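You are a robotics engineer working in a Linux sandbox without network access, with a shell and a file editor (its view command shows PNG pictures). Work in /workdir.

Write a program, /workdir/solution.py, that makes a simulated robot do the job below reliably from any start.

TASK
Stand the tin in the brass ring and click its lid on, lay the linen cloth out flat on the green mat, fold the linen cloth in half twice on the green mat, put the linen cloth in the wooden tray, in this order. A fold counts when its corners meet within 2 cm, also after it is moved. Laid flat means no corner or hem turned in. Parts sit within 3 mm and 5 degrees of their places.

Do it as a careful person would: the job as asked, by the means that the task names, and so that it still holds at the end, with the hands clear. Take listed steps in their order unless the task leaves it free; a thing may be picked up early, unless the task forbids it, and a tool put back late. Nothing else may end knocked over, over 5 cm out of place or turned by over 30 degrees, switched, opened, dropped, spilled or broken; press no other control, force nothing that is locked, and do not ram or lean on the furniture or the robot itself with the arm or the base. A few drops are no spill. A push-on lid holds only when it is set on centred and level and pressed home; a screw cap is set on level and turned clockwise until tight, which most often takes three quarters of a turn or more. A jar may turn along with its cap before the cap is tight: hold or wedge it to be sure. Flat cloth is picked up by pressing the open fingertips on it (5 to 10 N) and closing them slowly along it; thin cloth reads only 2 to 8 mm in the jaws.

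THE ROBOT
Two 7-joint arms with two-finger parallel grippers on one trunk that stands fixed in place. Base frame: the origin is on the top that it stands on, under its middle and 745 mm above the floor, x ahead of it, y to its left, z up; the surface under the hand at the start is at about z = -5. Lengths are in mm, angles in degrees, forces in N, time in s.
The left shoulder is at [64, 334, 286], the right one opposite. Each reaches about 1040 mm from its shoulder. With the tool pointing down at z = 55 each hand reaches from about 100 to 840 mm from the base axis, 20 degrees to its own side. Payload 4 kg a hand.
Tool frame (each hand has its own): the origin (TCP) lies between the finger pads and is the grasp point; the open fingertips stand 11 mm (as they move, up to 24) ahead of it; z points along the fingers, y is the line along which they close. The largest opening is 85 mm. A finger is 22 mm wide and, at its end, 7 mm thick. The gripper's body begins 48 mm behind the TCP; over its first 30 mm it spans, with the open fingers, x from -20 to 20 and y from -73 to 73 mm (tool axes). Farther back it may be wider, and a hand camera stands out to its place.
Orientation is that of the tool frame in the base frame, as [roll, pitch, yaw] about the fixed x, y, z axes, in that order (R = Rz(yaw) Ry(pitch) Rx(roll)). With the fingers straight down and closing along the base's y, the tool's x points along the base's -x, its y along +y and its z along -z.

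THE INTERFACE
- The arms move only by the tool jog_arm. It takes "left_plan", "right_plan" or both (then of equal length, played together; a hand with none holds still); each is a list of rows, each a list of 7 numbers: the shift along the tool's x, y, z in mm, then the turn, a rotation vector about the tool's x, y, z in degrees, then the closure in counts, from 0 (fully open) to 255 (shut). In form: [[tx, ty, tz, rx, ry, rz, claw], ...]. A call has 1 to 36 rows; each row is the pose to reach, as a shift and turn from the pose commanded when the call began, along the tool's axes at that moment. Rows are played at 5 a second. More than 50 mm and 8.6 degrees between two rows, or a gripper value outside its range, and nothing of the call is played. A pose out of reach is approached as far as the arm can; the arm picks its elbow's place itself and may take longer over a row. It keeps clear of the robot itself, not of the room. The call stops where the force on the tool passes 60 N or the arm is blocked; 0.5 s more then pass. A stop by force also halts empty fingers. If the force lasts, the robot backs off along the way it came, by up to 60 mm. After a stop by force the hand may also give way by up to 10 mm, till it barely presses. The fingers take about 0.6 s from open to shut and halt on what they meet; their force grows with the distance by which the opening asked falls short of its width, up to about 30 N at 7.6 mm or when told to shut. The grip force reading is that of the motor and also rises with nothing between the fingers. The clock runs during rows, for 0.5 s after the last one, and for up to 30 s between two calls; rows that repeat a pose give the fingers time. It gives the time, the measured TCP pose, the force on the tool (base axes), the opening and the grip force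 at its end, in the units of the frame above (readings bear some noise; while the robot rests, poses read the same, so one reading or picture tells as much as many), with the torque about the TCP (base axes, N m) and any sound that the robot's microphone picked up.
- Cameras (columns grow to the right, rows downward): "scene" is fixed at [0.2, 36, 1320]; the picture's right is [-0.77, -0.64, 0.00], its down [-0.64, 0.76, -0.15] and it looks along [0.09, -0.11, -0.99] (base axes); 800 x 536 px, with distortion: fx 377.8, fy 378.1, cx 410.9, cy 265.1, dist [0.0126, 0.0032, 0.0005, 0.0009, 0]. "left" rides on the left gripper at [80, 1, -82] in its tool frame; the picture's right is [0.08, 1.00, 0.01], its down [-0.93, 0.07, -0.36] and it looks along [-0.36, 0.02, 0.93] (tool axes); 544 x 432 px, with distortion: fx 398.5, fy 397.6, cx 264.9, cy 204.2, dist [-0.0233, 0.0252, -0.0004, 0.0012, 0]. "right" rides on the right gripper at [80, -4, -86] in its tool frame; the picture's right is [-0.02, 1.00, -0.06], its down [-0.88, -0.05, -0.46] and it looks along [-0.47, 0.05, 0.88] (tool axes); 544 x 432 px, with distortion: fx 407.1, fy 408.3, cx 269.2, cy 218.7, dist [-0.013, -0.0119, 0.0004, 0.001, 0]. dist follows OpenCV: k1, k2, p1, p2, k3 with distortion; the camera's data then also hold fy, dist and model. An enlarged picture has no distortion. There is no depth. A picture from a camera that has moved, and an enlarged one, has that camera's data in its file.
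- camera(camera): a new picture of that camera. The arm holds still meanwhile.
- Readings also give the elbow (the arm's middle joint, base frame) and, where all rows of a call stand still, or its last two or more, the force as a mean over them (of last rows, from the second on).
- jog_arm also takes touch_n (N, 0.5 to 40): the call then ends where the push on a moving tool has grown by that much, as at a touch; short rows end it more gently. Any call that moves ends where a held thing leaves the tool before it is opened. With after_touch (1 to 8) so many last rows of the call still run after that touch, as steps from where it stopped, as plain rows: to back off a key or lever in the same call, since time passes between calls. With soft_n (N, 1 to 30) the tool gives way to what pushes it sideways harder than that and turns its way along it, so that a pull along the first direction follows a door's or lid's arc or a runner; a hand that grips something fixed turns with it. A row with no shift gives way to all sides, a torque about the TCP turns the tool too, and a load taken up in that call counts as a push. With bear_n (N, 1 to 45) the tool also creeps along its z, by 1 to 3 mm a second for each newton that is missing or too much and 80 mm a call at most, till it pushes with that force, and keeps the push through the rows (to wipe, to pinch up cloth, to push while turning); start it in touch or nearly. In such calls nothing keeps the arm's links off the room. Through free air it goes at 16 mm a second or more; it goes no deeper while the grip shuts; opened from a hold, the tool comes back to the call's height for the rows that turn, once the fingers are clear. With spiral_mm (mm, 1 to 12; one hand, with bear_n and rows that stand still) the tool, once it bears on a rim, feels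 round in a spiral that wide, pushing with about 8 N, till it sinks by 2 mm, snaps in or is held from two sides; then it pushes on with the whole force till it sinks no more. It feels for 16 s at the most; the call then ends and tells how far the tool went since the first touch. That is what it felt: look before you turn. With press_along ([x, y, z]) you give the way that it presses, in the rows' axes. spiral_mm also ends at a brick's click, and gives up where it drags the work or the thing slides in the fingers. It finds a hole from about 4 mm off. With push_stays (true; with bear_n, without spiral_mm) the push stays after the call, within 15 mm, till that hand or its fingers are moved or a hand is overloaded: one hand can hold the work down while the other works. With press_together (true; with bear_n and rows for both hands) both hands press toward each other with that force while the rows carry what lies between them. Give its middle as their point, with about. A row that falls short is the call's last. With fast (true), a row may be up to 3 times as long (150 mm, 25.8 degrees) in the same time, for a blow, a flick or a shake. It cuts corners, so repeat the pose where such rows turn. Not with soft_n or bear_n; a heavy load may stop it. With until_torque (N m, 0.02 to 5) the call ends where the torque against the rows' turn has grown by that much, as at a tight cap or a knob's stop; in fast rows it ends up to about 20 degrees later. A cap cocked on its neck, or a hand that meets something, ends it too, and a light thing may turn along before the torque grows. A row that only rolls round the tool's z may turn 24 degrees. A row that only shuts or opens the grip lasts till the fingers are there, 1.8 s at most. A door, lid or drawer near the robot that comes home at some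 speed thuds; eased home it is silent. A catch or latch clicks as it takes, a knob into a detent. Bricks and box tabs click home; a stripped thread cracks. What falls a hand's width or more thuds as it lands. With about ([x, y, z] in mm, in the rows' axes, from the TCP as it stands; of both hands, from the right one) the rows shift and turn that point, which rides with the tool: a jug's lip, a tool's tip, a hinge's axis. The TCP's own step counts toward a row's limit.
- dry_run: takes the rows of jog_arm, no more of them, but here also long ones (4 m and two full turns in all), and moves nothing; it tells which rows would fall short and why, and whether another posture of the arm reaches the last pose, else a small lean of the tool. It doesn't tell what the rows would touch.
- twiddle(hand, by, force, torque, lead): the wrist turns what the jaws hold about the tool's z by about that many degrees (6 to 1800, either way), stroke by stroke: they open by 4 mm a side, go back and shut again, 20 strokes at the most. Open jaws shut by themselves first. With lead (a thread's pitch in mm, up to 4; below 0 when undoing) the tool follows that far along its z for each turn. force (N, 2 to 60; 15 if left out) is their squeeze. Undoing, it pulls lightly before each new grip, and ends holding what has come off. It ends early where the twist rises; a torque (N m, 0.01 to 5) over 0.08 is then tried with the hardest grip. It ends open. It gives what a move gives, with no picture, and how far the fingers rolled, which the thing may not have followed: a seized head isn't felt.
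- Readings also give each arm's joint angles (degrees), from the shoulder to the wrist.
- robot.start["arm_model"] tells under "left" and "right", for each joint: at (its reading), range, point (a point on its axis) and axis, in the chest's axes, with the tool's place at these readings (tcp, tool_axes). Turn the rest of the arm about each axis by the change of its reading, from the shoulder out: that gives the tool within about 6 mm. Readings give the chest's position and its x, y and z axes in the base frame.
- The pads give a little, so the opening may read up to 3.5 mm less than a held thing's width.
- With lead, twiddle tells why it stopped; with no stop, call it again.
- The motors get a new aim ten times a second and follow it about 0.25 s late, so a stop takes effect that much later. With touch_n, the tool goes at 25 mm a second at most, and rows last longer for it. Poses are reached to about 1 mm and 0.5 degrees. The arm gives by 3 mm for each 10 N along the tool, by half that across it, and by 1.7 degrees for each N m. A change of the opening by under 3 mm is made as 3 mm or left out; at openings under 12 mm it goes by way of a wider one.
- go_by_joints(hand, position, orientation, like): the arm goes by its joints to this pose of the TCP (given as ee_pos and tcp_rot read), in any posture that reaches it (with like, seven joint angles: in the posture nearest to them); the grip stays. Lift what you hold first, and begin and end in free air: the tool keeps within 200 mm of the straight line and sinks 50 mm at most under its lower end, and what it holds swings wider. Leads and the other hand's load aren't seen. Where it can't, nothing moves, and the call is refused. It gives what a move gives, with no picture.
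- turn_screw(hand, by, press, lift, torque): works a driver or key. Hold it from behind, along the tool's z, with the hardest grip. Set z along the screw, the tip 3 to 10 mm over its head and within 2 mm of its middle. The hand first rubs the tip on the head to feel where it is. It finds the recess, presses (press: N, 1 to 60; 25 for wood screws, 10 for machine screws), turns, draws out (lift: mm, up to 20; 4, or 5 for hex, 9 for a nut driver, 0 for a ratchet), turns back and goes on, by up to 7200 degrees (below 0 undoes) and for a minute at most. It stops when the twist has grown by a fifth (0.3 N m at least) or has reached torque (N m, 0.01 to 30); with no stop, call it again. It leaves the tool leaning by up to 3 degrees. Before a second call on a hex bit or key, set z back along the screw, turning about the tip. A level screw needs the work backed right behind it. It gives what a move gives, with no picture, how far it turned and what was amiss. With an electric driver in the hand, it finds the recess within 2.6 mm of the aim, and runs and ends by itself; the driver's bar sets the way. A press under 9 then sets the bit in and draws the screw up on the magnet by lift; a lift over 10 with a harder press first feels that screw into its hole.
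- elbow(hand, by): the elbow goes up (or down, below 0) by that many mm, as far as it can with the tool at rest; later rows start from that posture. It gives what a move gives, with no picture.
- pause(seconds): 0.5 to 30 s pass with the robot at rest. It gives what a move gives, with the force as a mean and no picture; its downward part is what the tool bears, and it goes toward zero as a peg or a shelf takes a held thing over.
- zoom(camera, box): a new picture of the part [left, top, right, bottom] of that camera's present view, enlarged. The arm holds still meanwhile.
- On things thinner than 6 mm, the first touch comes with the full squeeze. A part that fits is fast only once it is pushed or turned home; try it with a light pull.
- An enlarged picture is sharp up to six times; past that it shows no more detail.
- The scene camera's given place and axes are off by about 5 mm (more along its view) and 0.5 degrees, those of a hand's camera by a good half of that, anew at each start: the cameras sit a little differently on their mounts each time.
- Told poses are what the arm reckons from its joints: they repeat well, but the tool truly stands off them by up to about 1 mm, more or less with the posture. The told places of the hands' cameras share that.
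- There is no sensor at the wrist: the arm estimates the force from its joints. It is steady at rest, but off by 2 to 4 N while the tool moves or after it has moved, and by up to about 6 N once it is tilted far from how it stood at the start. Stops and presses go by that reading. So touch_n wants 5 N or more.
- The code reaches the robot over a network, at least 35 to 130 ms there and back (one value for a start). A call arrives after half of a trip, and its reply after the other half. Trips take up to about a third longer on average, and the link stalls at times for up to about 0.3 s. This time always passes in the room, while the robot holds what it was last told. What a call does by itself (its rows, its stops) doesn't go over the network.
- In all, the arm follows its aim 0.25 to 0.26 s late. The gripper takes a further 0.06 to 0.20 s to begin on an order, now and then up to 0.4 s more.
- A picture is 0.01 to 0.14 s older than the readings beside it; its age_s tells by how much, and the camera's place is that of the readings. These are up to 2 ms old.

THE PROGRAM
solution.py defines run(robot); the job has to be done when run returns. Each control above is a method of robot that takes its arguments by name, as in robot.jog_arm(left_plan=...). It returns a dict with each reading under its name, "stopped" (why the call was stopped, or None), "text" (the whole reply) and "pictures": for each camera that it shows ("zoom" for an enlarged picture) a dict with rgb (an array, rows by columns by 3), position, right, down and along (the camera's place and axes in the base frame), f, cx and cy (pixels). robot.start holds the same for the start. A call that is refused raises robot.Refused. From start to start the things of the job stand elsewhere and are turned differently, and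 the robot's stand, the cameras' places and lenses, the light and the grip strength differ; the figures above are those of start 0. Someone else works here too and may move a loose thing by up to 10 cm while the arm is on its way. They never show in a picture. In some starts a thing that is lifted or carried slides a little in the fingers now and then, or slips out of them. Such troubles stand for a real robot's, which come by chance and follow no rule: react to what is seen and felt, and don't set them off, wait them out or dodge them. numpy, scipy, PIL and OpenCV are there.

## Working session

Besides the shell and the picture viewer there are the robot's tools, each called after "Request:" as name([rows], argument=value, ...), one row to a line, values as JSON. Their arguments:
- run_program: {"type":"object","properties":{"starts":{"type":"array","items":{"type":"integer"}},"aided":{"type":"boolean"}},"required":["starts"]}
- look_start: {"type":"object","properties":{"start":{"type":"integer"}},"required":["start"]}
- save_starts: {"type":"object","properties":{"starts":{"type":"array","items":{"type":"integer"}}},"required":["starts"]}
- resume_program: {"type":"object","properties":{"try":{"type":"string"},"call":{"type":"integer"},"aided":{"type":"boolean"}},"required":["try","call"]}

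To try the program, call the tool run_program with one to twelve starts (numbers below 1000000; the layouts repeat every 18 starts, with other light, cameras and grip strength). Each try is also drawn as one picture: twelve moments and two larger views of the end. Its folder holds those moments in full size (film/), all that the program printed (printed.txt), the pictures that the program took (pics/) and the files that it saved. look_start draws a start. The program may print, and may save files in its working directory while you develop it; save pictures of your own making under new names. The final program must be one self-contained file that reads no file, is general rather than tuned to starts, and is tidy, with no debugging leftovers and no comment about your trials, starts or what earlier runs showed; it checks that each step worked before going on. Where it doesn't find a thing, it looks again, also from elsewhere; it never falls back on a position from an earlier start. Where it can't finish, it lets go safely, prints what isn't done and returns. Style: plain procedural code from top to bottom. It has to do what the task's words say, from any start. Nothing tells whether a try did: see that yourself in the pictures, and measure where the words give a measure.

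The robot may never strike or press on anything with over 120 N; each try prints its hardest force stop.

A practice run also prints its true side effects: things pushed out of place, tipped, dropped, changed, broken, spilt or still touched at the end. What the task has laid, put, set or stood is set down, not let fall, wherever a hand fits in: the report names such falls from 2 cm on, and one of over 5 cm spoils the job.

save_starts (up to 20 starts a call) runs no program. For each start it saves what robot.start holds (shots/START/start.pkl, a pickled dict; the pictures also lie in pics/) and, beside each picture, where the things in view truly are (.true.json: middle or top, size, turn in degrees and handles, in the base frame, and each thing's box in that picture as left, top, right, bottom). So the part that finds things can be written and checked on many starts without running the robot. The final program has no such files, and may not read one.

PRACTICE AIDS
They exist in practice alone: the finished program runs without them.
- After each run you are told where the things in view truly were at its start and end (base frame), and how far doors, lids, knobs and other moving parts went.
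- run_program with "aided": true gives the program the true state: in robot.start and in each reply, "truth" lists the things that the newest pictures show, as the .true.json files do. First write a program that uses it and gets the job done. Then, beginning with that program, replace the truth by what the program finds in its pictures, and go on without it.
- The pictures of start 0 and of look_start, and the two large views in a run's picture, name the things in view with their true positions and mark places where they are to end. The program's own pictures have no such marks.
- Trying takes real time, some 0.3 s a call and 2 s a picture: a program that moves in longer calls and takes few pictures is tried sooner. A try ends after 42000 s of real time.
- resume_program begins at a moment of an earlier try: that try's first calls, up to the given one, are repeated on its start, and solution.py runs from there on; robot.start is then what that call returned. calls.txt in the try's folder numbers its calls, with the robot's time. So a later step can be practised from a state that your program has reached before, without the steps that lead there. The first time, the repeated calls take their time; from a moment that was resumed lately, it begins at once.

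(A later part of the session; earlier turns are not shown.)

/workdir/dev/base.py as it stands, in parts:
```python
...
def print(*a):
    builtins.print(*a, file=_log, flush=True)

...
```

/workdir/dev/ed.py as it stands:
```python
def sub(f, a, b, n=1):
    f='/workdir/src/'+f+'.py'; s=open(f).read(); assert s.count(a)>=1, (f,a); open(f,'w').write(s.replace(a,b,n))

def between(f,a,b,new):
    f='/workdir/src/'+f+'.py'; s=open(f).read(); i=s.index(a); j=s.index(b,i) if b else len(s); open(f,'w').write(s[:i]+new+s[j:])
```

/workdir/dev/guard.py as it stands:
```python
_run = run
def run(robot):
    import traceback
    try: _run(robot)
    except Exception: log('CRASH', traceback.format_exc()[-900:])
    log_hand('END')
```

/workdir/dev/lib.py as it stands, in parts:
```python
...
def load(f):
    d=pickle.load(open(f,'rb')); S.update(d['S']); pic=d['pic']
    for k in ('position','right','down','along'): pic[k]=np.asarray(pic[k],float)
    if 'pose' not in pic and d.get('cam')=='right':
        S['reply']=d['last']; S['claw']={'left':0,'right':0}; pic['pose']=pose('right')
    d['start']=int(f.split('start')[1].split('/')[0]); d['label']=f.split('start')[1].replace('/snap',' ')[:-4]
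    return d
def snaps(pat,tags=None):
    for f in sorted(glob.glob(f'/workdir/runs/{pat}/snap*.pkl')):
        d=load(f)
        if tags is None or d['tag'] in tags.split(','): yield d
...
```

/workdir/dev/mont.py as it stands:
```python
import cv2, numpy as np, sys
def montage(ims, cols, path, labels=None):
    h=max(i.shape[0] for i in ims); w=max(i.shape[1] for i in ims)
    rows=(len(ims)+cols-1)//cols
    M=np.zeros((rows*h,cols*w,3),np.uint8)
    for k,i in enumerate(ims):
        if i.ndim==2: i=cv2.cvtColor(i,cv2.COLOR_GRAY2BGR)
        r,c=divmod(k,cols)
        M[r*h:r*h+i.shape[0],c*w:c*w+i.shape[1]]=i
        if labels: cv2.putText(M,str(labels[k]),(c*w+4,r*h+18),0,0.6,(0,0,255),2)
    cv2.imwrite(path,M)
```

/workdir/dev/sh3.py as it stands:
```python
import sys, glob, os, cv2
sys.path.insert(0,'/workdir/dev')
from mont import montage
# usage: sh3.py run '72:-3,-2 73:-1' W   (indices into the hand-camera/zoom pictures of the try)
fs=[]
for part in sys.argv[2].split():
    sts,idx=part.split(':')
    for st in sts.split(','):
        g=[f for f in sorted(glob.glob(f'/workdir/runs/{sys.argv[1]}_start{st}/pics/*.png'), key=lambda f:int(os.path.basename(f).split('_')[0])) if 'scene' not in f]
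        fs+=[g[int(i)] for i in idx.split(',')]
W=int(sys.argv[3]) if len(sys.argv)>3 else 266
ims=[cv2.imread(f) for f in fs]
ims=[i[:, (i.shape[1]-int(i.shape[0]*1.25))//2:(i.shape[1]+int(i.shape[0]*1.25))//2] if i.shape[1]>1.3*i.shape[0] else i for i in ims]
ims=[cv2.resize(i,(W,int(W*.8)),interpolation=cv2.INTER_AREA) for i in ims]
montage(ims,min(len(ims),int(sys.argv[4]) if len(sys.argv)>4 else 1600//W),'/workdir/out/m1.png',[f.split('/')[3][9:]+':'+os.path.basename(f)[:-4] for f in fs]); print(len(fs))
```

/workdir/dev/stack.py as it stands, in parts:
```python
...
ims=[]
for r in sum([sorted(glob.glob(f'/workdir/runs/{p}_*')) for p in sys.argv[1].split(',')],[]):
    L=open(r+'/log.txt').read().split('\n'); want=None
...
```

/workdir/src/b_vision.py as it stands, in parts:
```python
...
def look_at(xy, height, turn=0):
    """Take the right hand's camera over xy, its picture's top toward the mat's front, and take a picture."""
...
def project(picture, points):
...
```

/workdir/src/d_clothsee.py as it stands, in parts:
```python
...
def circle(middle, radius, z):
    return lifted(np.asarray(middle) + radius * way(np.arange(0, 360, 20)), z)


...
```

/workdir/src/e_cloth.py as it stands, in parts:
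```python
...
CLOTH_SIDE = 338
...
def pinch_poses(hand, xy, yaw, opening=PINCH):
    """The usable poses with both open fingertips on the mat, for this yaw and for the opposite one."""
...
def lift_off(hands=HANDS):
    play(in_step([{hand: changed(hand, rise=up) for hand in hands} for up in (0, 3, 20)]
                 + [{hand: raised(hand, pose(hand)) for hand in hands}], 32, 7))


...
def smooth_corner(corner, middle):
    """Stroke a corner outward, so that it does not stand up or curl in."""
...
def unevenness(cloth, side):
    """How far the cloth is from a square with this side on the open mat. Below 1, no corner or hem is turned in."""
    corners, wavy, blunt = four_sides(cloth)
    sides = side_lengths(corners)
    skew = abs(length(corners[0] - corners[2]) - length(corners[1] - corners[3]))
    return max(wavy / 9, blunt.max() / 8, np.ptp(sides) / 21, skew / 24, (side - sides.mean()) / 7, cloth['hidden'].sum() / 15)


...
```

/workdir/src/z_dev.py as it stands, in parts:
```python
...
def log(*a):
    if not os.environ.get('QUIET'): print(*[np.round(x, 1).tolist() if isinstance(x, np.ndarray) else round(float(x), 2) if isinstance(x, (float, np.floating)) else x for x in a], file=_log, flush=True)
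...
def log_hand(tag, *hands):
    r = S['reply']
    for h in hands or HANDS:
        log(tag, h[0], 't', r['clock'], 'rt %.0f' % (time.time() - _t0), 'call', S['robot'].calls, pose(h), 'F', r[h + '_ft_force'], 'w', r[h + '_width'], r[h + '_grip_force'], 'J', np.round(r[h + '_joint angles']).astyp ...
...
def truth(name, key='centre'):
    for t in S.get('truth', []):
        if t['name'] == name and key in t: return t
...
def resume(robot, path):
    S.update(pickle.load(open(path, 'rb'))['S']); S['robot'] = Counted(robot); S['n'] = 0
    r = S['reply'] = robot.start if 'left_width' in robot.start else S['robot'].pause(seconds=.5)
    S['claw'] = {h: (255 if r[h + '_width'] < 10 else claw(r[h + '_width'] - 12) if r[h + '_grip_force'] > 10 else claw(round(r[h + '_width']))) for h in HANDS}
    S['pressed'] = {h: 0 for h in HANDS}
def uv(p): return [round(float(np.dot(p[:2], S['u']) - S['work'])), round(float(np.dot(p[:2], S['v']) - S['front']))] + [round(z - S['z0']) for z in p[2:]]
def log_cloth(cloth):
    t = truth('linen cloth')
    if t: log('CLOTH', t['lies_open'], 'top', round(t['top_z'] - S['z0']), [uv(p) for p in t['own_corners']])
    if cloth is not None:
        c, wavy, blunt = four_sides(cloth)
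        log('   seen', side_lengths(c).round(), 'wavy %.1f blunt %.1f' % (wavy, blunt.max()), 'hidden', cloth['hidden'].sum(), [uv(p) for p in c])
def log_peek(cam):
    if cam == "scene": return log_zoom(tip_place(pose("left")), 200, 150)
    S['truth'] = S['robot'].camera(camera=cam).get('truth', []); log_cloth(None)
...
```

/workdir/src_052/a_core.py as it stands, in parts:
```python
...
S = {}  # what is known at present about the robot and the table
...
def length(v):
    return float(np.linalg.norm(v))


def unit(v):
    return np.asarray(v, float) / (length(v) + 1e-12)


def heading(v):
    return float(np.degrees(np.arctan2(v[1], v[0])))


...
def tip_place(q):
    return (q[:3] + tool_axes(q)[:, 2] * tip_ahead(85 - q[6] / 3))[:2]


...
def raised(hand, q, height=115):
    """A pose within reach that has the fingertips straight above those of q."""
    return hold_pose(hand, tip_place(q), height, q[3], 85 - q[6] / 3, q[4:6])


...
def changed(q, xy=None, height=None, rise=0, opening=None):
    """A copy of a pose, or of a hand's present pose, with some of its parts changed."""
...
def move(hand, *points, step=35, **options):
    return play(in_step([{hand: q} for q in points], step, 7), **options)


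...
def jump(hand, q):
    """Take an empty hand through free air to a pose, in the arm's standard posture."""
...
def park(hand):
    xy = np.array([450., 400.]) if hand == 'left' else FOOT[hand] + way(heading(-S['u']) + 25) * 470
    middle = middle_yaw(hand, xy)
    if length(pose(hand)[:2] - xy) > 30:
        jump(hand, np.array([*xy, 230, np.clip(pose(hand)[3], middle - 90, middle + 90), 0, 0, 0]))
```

View /workdir/out/m1.png

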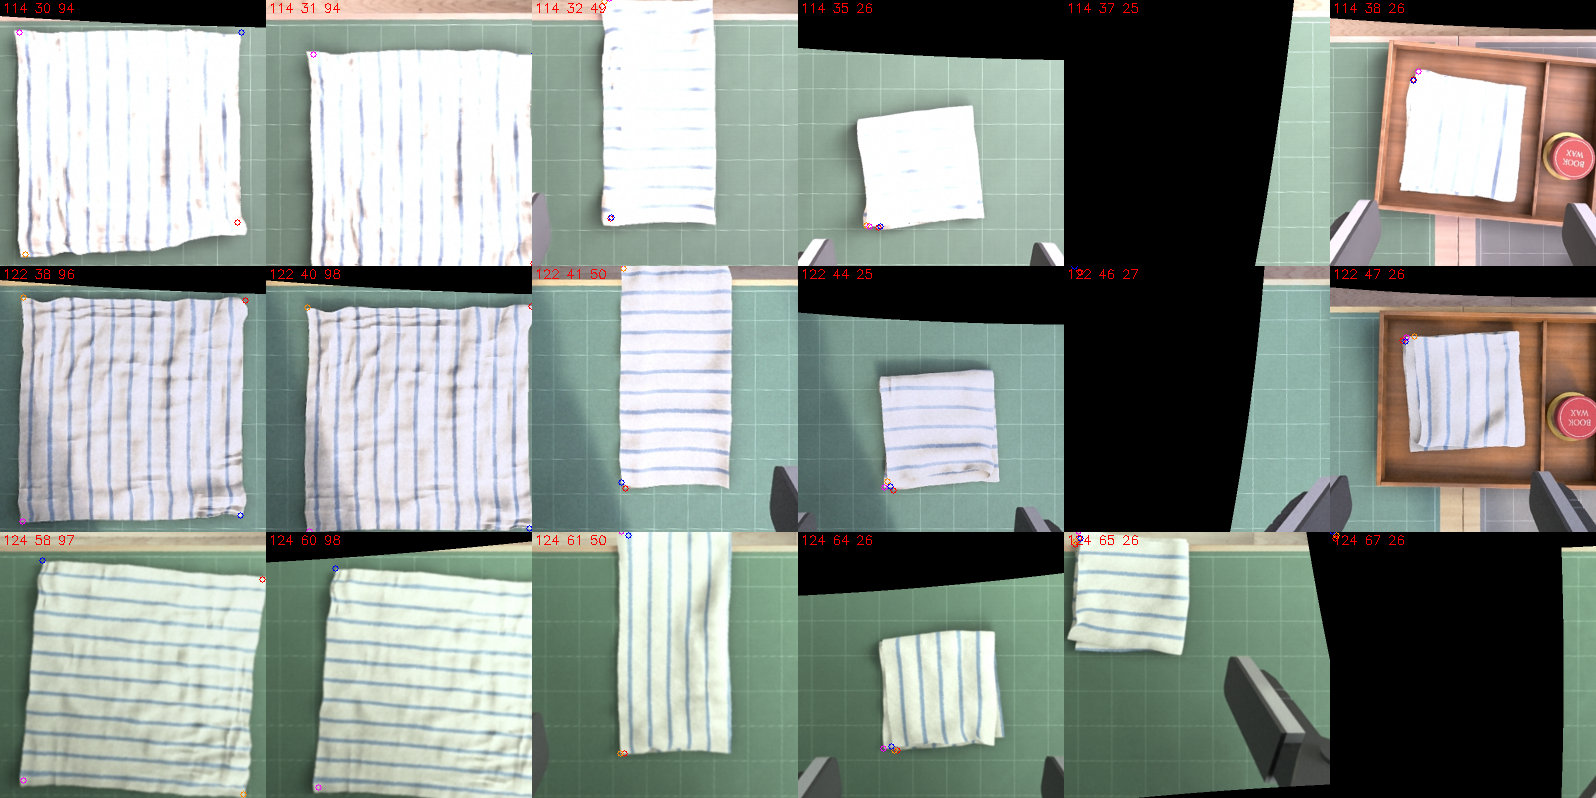

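```bash
cd /workdir; cat dev/b.sh; cat dev/x19.py; for s in 108 110 111 114 118 122 125; do echo $s; grep -m1 -B4 "^stroke " runs/053_start$s/log.txt | grep "snap\|CLOTH" | tail -2; done
```

```text
#!/bin/sh
# usage: b.sh xN state args
cd /workdir; (cat src/*.py; echo "STATE='/workdir/runs/$2.pkl'; ARGS=($3,)"; cat dev/$1.py dev/guard.py) > solution.py
def close_up(xy):
    park('left'); look_at(xy, 150); log_cloth(None)
def stroke(corner, outward, press, hold, back=52):
    xy = corner - outward * back
    q = min(pinch_poses('right', xy, heading(outward) + 90, 0), key=lambda q: abs(q[3] - 220))
    at = corner - outward * 230
    h = min(pinch_poses('left', at, heading(outward) + 90, 0), key=lambda q: abs(q[3] - 130))
    set_down({'right': q, 'left': h}); q = pose('right'); h = changed('left', rise=-hold)
    for a, b in ((0, 24), (24, 40), (40, 64)):
        play({'right': [changed(q, q[:2] + outward * w, rise=-press) for w in (a, *np.linspace(a, b, 7))], 'left': [h]})
        log_hand('stroked')
    lift_off()
def press_on(xy, outward, press):
    q = min(pinch_poses('right', xy, heading(outward) + 90, 0), key=lambda q: abs(q[3] - 220))
    jump('right', raised('right', q)); move('right', changed(q, rise=18)); move('right', changed(q, rise=-press), changed(q, rise=-press), step=3); log_hand('pressed', 'right'); lift_off(['right'])
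def run(robot):
    resume(robot, STATE)
    c = four_sides(find_cloth(pickle.load(open(STATE, 'rb'))['pic'], spot(S['work'], -175)))[0]
    k = c[np.argmax(c @ (ARGS[0] * S['u'] + ARGS[1] * S['v']))]; d = unit(k - c.mean(0))
    stroke(k, d, 1.5, 12); close_up(k - d * 20)
    t = np.array(truth('linen cloth')['own_corners'][3][:2])
    press_on(t - d * 5, d, 7); close_up(k - d * 20)
108
  snap 32 cloth call 239 t 548.7
CLOTH 0.99 top 12 [[-169, -345, 0], [166, -354, 0], [168, -20, 0], [-158, -16, 12]]
110
  snap 32 cloth call 265 t 675.3
CLOTH 0.98 top 7 [[-167, -354, 3], [-157, -24, 1], [169, -19, 1], [154, -336, 1]]
111
  snap 28 cloth call 180 t 431.9
CLOTH 0.94 top 16 [[-161, -337, 6], [-142, -24, 0], [182, -30, 4], [154, -358, 0]]
114
  snap 30 cloth call 153 t 351.9
CLOTH 0.94 top 25 [[-156, -304, 1], [162, -353, 4], [171, -19, 0], [-159, -22, 9]]
118
  snap 36 cloth call 365 t 918.9
CLOTH 0.93 top 14 [[171, -339, 11], [-157, -354, 1], [-166, -24, 5], [151, -40, 1]]
122
  snap 34 cloth call 259 t 644.5
CLOTH 0.96 top 15 [[-156, -348, 6], [-152, -25, 7], [179, -24, 5], [160, -351, 0]]
125
  snap 33 cloth call 248 t 558.4
CLOTH 0.98 top 14 [[184, -25, 1], [-140, -13, 3], [-152, -347, 5], [166, -344, 14]]
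```

```bash
cd /workdir/dev; cat > e.py <<'E'
from ed import sub, between
between('e_cloth','def smooth_corner(','def unevenness(','')
between('e_cloth','''            if cloth is not None and unevenness(cloth, CLOTH_SIDE - nearly_flat) < 2:''','''            if cloth is None:
                fetch''','')
E
python3 e.py; cat > x20.py <<'E'
def tc(): return np.array(truth('linen cloth')['own_corners'])
def close_up(k):
    xy = tc()[k, :2]; park('left'); shot = look_at(xy + unit(tc().mean(0)[:2] - xy) * 15, 200); log_cloth(None)
    px = project(shot, circle(xy + unit(tc().mean(0)[:2] - xy) * 25, 50, S['z0'])); lo = np.maximum(px.min(0), 0); hi = px.max(0)
    S['robot'].zoom(camera='right', box=[int(lo[0]), int(lo[1]), int(hi[0]), int(hi[1])])
def press_on(k, backs, press):
    P = tc()[:, :2]; outward = unit(P[k] - P.mean(0)); xy = P[k] - outward * backs[0]
    q = min(pinch_poses('right', xy, heading(outward) + 90, 0), key=lambda q: abs(q[3] - 220))
    jump('right', raised('right', q))
    for b in backs:
        p = changed(q, q[:2] - outward * (b - backs[0]))
        move('right', changed(p, rise=18)); move('right', changed(p, rise=-press), changed(p, rise=-press), step=3); log_hand('pressed', 'right'); log_peek('right')
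        move('right', changed(p, rise=22), step=5); log('lifted'); log_peek('right')
    lift_off(['right'])
def run(robot):
    resume(robot, STATE); log_peek('right')
    for k in (0, 1, 2):
        close_up(k); press_on(k, (25, 12, 0), 7); close_up(k)
E
sh b.sh x20 053_start122/snap34 0
```

```text
(no output)
```

Request:
resume_program(try="053_start122", call=259, aided=true)

```text
start 122: the program ran to its end; ended at 753 s after 81 calls; force stops 0; side effects: none; picture: runs/054_start122/film.png
truly, at the start (base frame, mm): wooden tray middle [628.0, -475.0, 7.0], turned 128.0 degrees; wax tin middle [608.0, -502.0, 17.0], turned 128.0 degrees; tin lid middle [560.0, -424.0, 7.0], turned 128.0 degrees; linen cloth middle [424.0, -641.0, 14.0], its own corners [[449.0, -617.0, -5.0], [435.0, -523.0, 13.0], [332.0, -717.0, -5.0], [484.0, -691.0, -5.0]], 27% lying open; green mat top [120.0, -165.0, -6.0], turned 129.0 degrees; wooden tray top [603.0, -443.0, 1.0], turned 128.0 degrees; letter i block middle [537.0, -673.0, 5.0], turned 84.0 degrees; wooden reglet middle [556.0, -779.0, 4.0], turned 129.0 degrees; spring quoin middle [439.0, -847.0, 11.0], turned -180.0 degrees; star block middle [679.0, -723.0, 7.0], turned 141.0 degrees
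truly, at the end (base frame, mm): wooden tray middle [629.0, -470.0, 7.0], turned 127.0 degrees; tin lid middle [682.0, -573.0, 30.0], turned 128.0 degrees; linen cloth middle [322.0, -171.0, -4.0], its own corners [[298.0, -403.0, 0.0], [550.0, -198.0, 3.0], [344.0, 62.0, 0.0], [100.0, -158.0, -5.0]], 96% lying open; green mat top [120.0, -165.0, -6.0], turned 129.0 degrees; wooden tray top [604.0, -437.0, 1.0], turned 127.0 degrees
```

```bash
cd /workdir; grep "CLOTH\|pressed\|lifted" runs/054_start122/log.txt | sed 's/^pressed.*F \(\[[^]]*\]\).*/P \1/' | tr '\n' ' ' | sed 's/\]\] /]]\n/g'; python3 dev/sh3.py 054 '122:2,4,6,10,12,14,16,20,22,24,26,30' 400 4
```

```text
CLOTH 0.96 top 15 [[-156, -348, 6], [-152, -25, 7], [179, -24, 5], [160, -351, 0]]
CLOTH 0.96 top 15 [[-156, -348, 6], [-152, -25, 7], [179, -24, 5], [160, -351, 0]]
P [-1.0, -0.1, 19.8] CLOTH 0.95 top 15 [[-157, -347, 3], [-152, -25, 7], [179, -24, 5], [160, -351, 0]]
lifted CLOTH 0.95 top 15 [[-155, -348, 6], [-152, -25, 7], [179, -24, 5], [160, -351, 0]]
P [-2.1, 1.5, 22.6] CLOTH 0.95 top 15 [[-155, -348, 0], [-152, -25, 7], [179, -24, 5], [160, -351, 0]]
lifted CLOTH 0.95 top 15 [[-155, -348, 6], [-152, -25, 7], [179, -24, 5], [160, -351, 0]]
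P [0.7, 0.5, 18.4] CLOTH 0.96 top 15 [[-155, -348, 0], [-152, -25, 7], [179, -24, 5], [160, -351, 0]]
lifted CLOTH 0.96 top 15 [[-155, -348, 5], [-152, -25, 7], [179, -24, 5], [160, -351, 0]]
CLOTH 0.96 top 15 [[-155, -348, 5], [-152, -25, 7], [179, -24, 5], [160, -351, 0]]
CLOTH 0.96 top 15 [[-155, -348, 5], [-152, -25, 7], [179, -24, 5], [160, -351, 0]]
P [-1.8, 0.3, 13.9] CLOTH 0.96 top 8 [[-155, -348, 5], [-152, -23, 2], [179, -24, 5], [160, -351, 0]]
lifted CLOTH 0.96 top 11 [[-155, -348, 5], [-151, -24, 8], [179, -24, 5], [160, -351, 0]]
P [-2.1, -0.7, 13.2] CLOTH 0.96 top 8 [[-155, -348, 5], [-154, -23, 0], [179, -24, 5], [160, -351, 0]]
lifted CLOTH 0.96 top 11 [[-155, -348, 5], [-152, -24, 8], [179, -24, 5], [160, -351, 0]]
P [-1.2, -0.8, 12.0] CLOTH 0.96 top 8 [[-155, -348, 5], [-153, -22, 0], [179, -24, 5], [160, -351, 0]]
lifted CLOTH 0.96 top 11 [[-155, -348, 5], [-152, -24, 8], [179, -24, 5], [160, -351, 0]]
CLOTH 0.96 top 11 [[-155, -348, 5], [-152, -24, 8], [179, -24, 5], [160, -351, 0]]
CLOTH 0.96 top 11 [[-155, -348, 5], [-152, -24, 8], [179, -24, 5], [160, -351, 0]]
P [-0.5, -1.0, 9.3] CLOTH 0.96 top 11 [[-155, -348, 5], [-152, -24, 8], [180, -23, 0], [160, -351, 0]]
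lifted CLOTH 0.96 top 11 [[-155, -348, 5], [-152, -24, 8], [179, -24, 4], [160, -351, 0]]
P [0.7, -2.3, 11.3] CLOTH 0.96 top 11 [[-155, -348, 5], [-152, -24, 8], [180, -23, 0], [160, -351, 0]]
lifted CLOTH 0.96 top 11 [[-155, -348, 5], [-152, -24, 8], [179, -24, 4], [160, -351, 0]]
P [-0.8, -2.1, 10.5] CLOTH 0.96 top 11 [[-155, -348, 5], [-152, -24, 8], [179, -22, 0], [160, -351, 0]]
lifted CLOTH 0.96 top 11 [[-155, -348, 5], [-152, -24, 8], [180, -23, 5], [160, -351, 0]]
CLOTH 0.96 top 11 [[-155, -348, 5], [-152, -24, 8], [180, -23, 5], [160, -351, 0]]
12
```

View /workdir/out/m1.png

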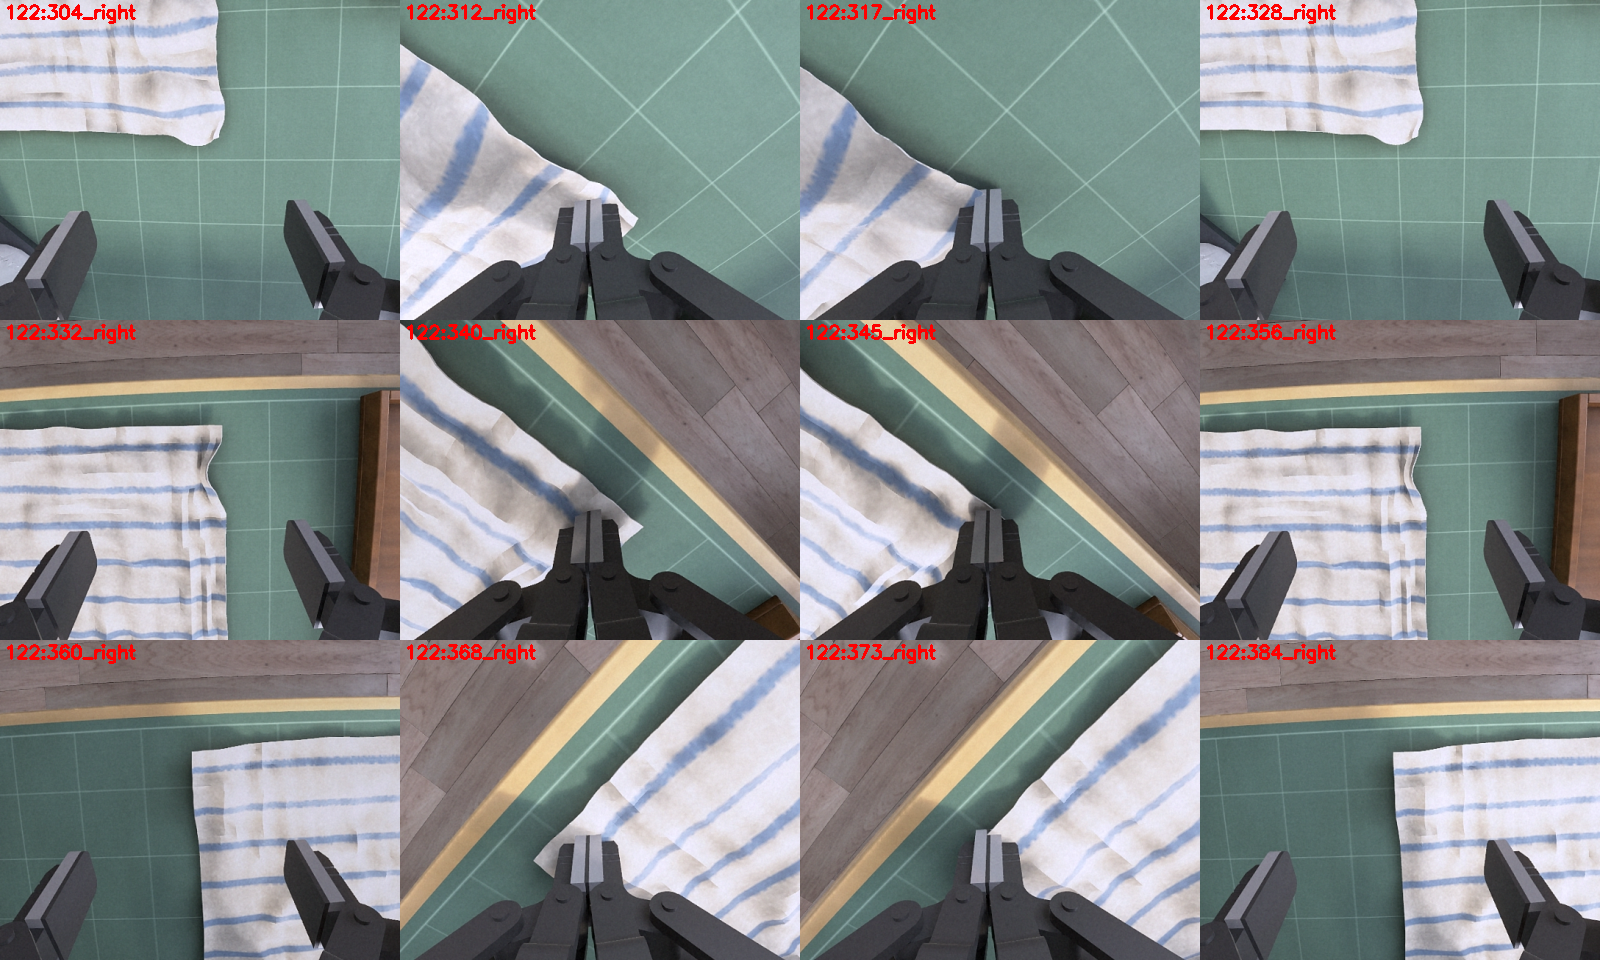

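```bash
cd /workdir/dev; cat > kink.py <<'E'
import os; os.environ['QUIET']='1'
from lib import *
import re,collections
res=collections.defaultdict(list)
for r in sum([sorted(glob.glob(f'/workdir/runs/{p}_*')) for p in sys.argv[1].split(',')],[]):
    sn=sorted(glob.glob(r+'/snap*.pkl'),key=lambda f:int(f.split('snap')[1][:-4]))
    load(sn[-1])
    if 'work' not in S: continue
    P=None; hist=[[] for _ in range(4)]; seen=[-1]*4
    for l in open(r+'/log.txt'):
        if l.startswith(('FOLD1','stroke')): break
        if l.startswith('CLOTH'):
            P=np.array(eval(l[l.index('[['):]),float); op=float(l.split()[1])
        if l.startswith('   seen') and op>=.9:
            C=np.array(eval(l[l.index('[['):]),float)
            for k in range(4):
                if seen[k]!=len(hist[k]):
                    seen[k]=len(hist[k]); off=np.linalg.norm(C-P[k,:2],axis=1).min()
                    key='never' if not hist[k] else 'n%d'%min(len(hist[k]),3)
                    res[key].append((int(P[k,2]),int(off)))
                    if hist[k]: res['min%d'%(min(hist[k])//10*10)].append((int(P[k,2]),int(off)))
        if l.startswith('pinch ') and P is not None:
            q=np.array(eval(l[l.index('['):l.index(']')+1])); p=np.array(uv(tip_place(q)))
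            for k in range(4):
                d=length(P[k,:2]-p)
                if d<70: hist[k].append(d)
for k in sorted(res):
    a=np.array(res[k]); print(k,len(a),'z>=5: %.2f  z>=9: %.2f off>=12: %.2f'%((a[:,0]>=5).mean(),(a[:,0]>=9).mean(),(a[:,1]>=12).mean()))
E
python3 kink.py 044,045,049,052,053
```

```text
min0 22 z>=5: 0.27  z>=9: 0.18 off>=12: 0.14
min10 35 z>=5: 0.43  z>=9: 0.26 off>=12: 0.34
min20 133 z>=5: 0.27  z>=9: 0.17 off>=12: 0.14
min30 161 z>=5: 0.16  z>=9: 0.05 off>=12: 0.11
min40 8 z>=5: 0.12  z>=9: 0.12 off>=12: 0.25
min50 6 z>=5: 0.33  z>=9: 0.00 off>=12: 0.33
min60 1 z>=5: 0.00  z>=9: 0.00 off>=12: 0.00
n1 52 z>=5: 0.12  z>=9: 0.06 off>=12: 0.12
n2 74 z>=5: 0.24  z>=9: 0.11 off>=12: 0.15
n3 240 z>=5: 0.25  z>=9: 0.14 off>=12: 0.16
never 4 z>=5: 0.25  z>=9: 0.25 off>=12: 0.00
```

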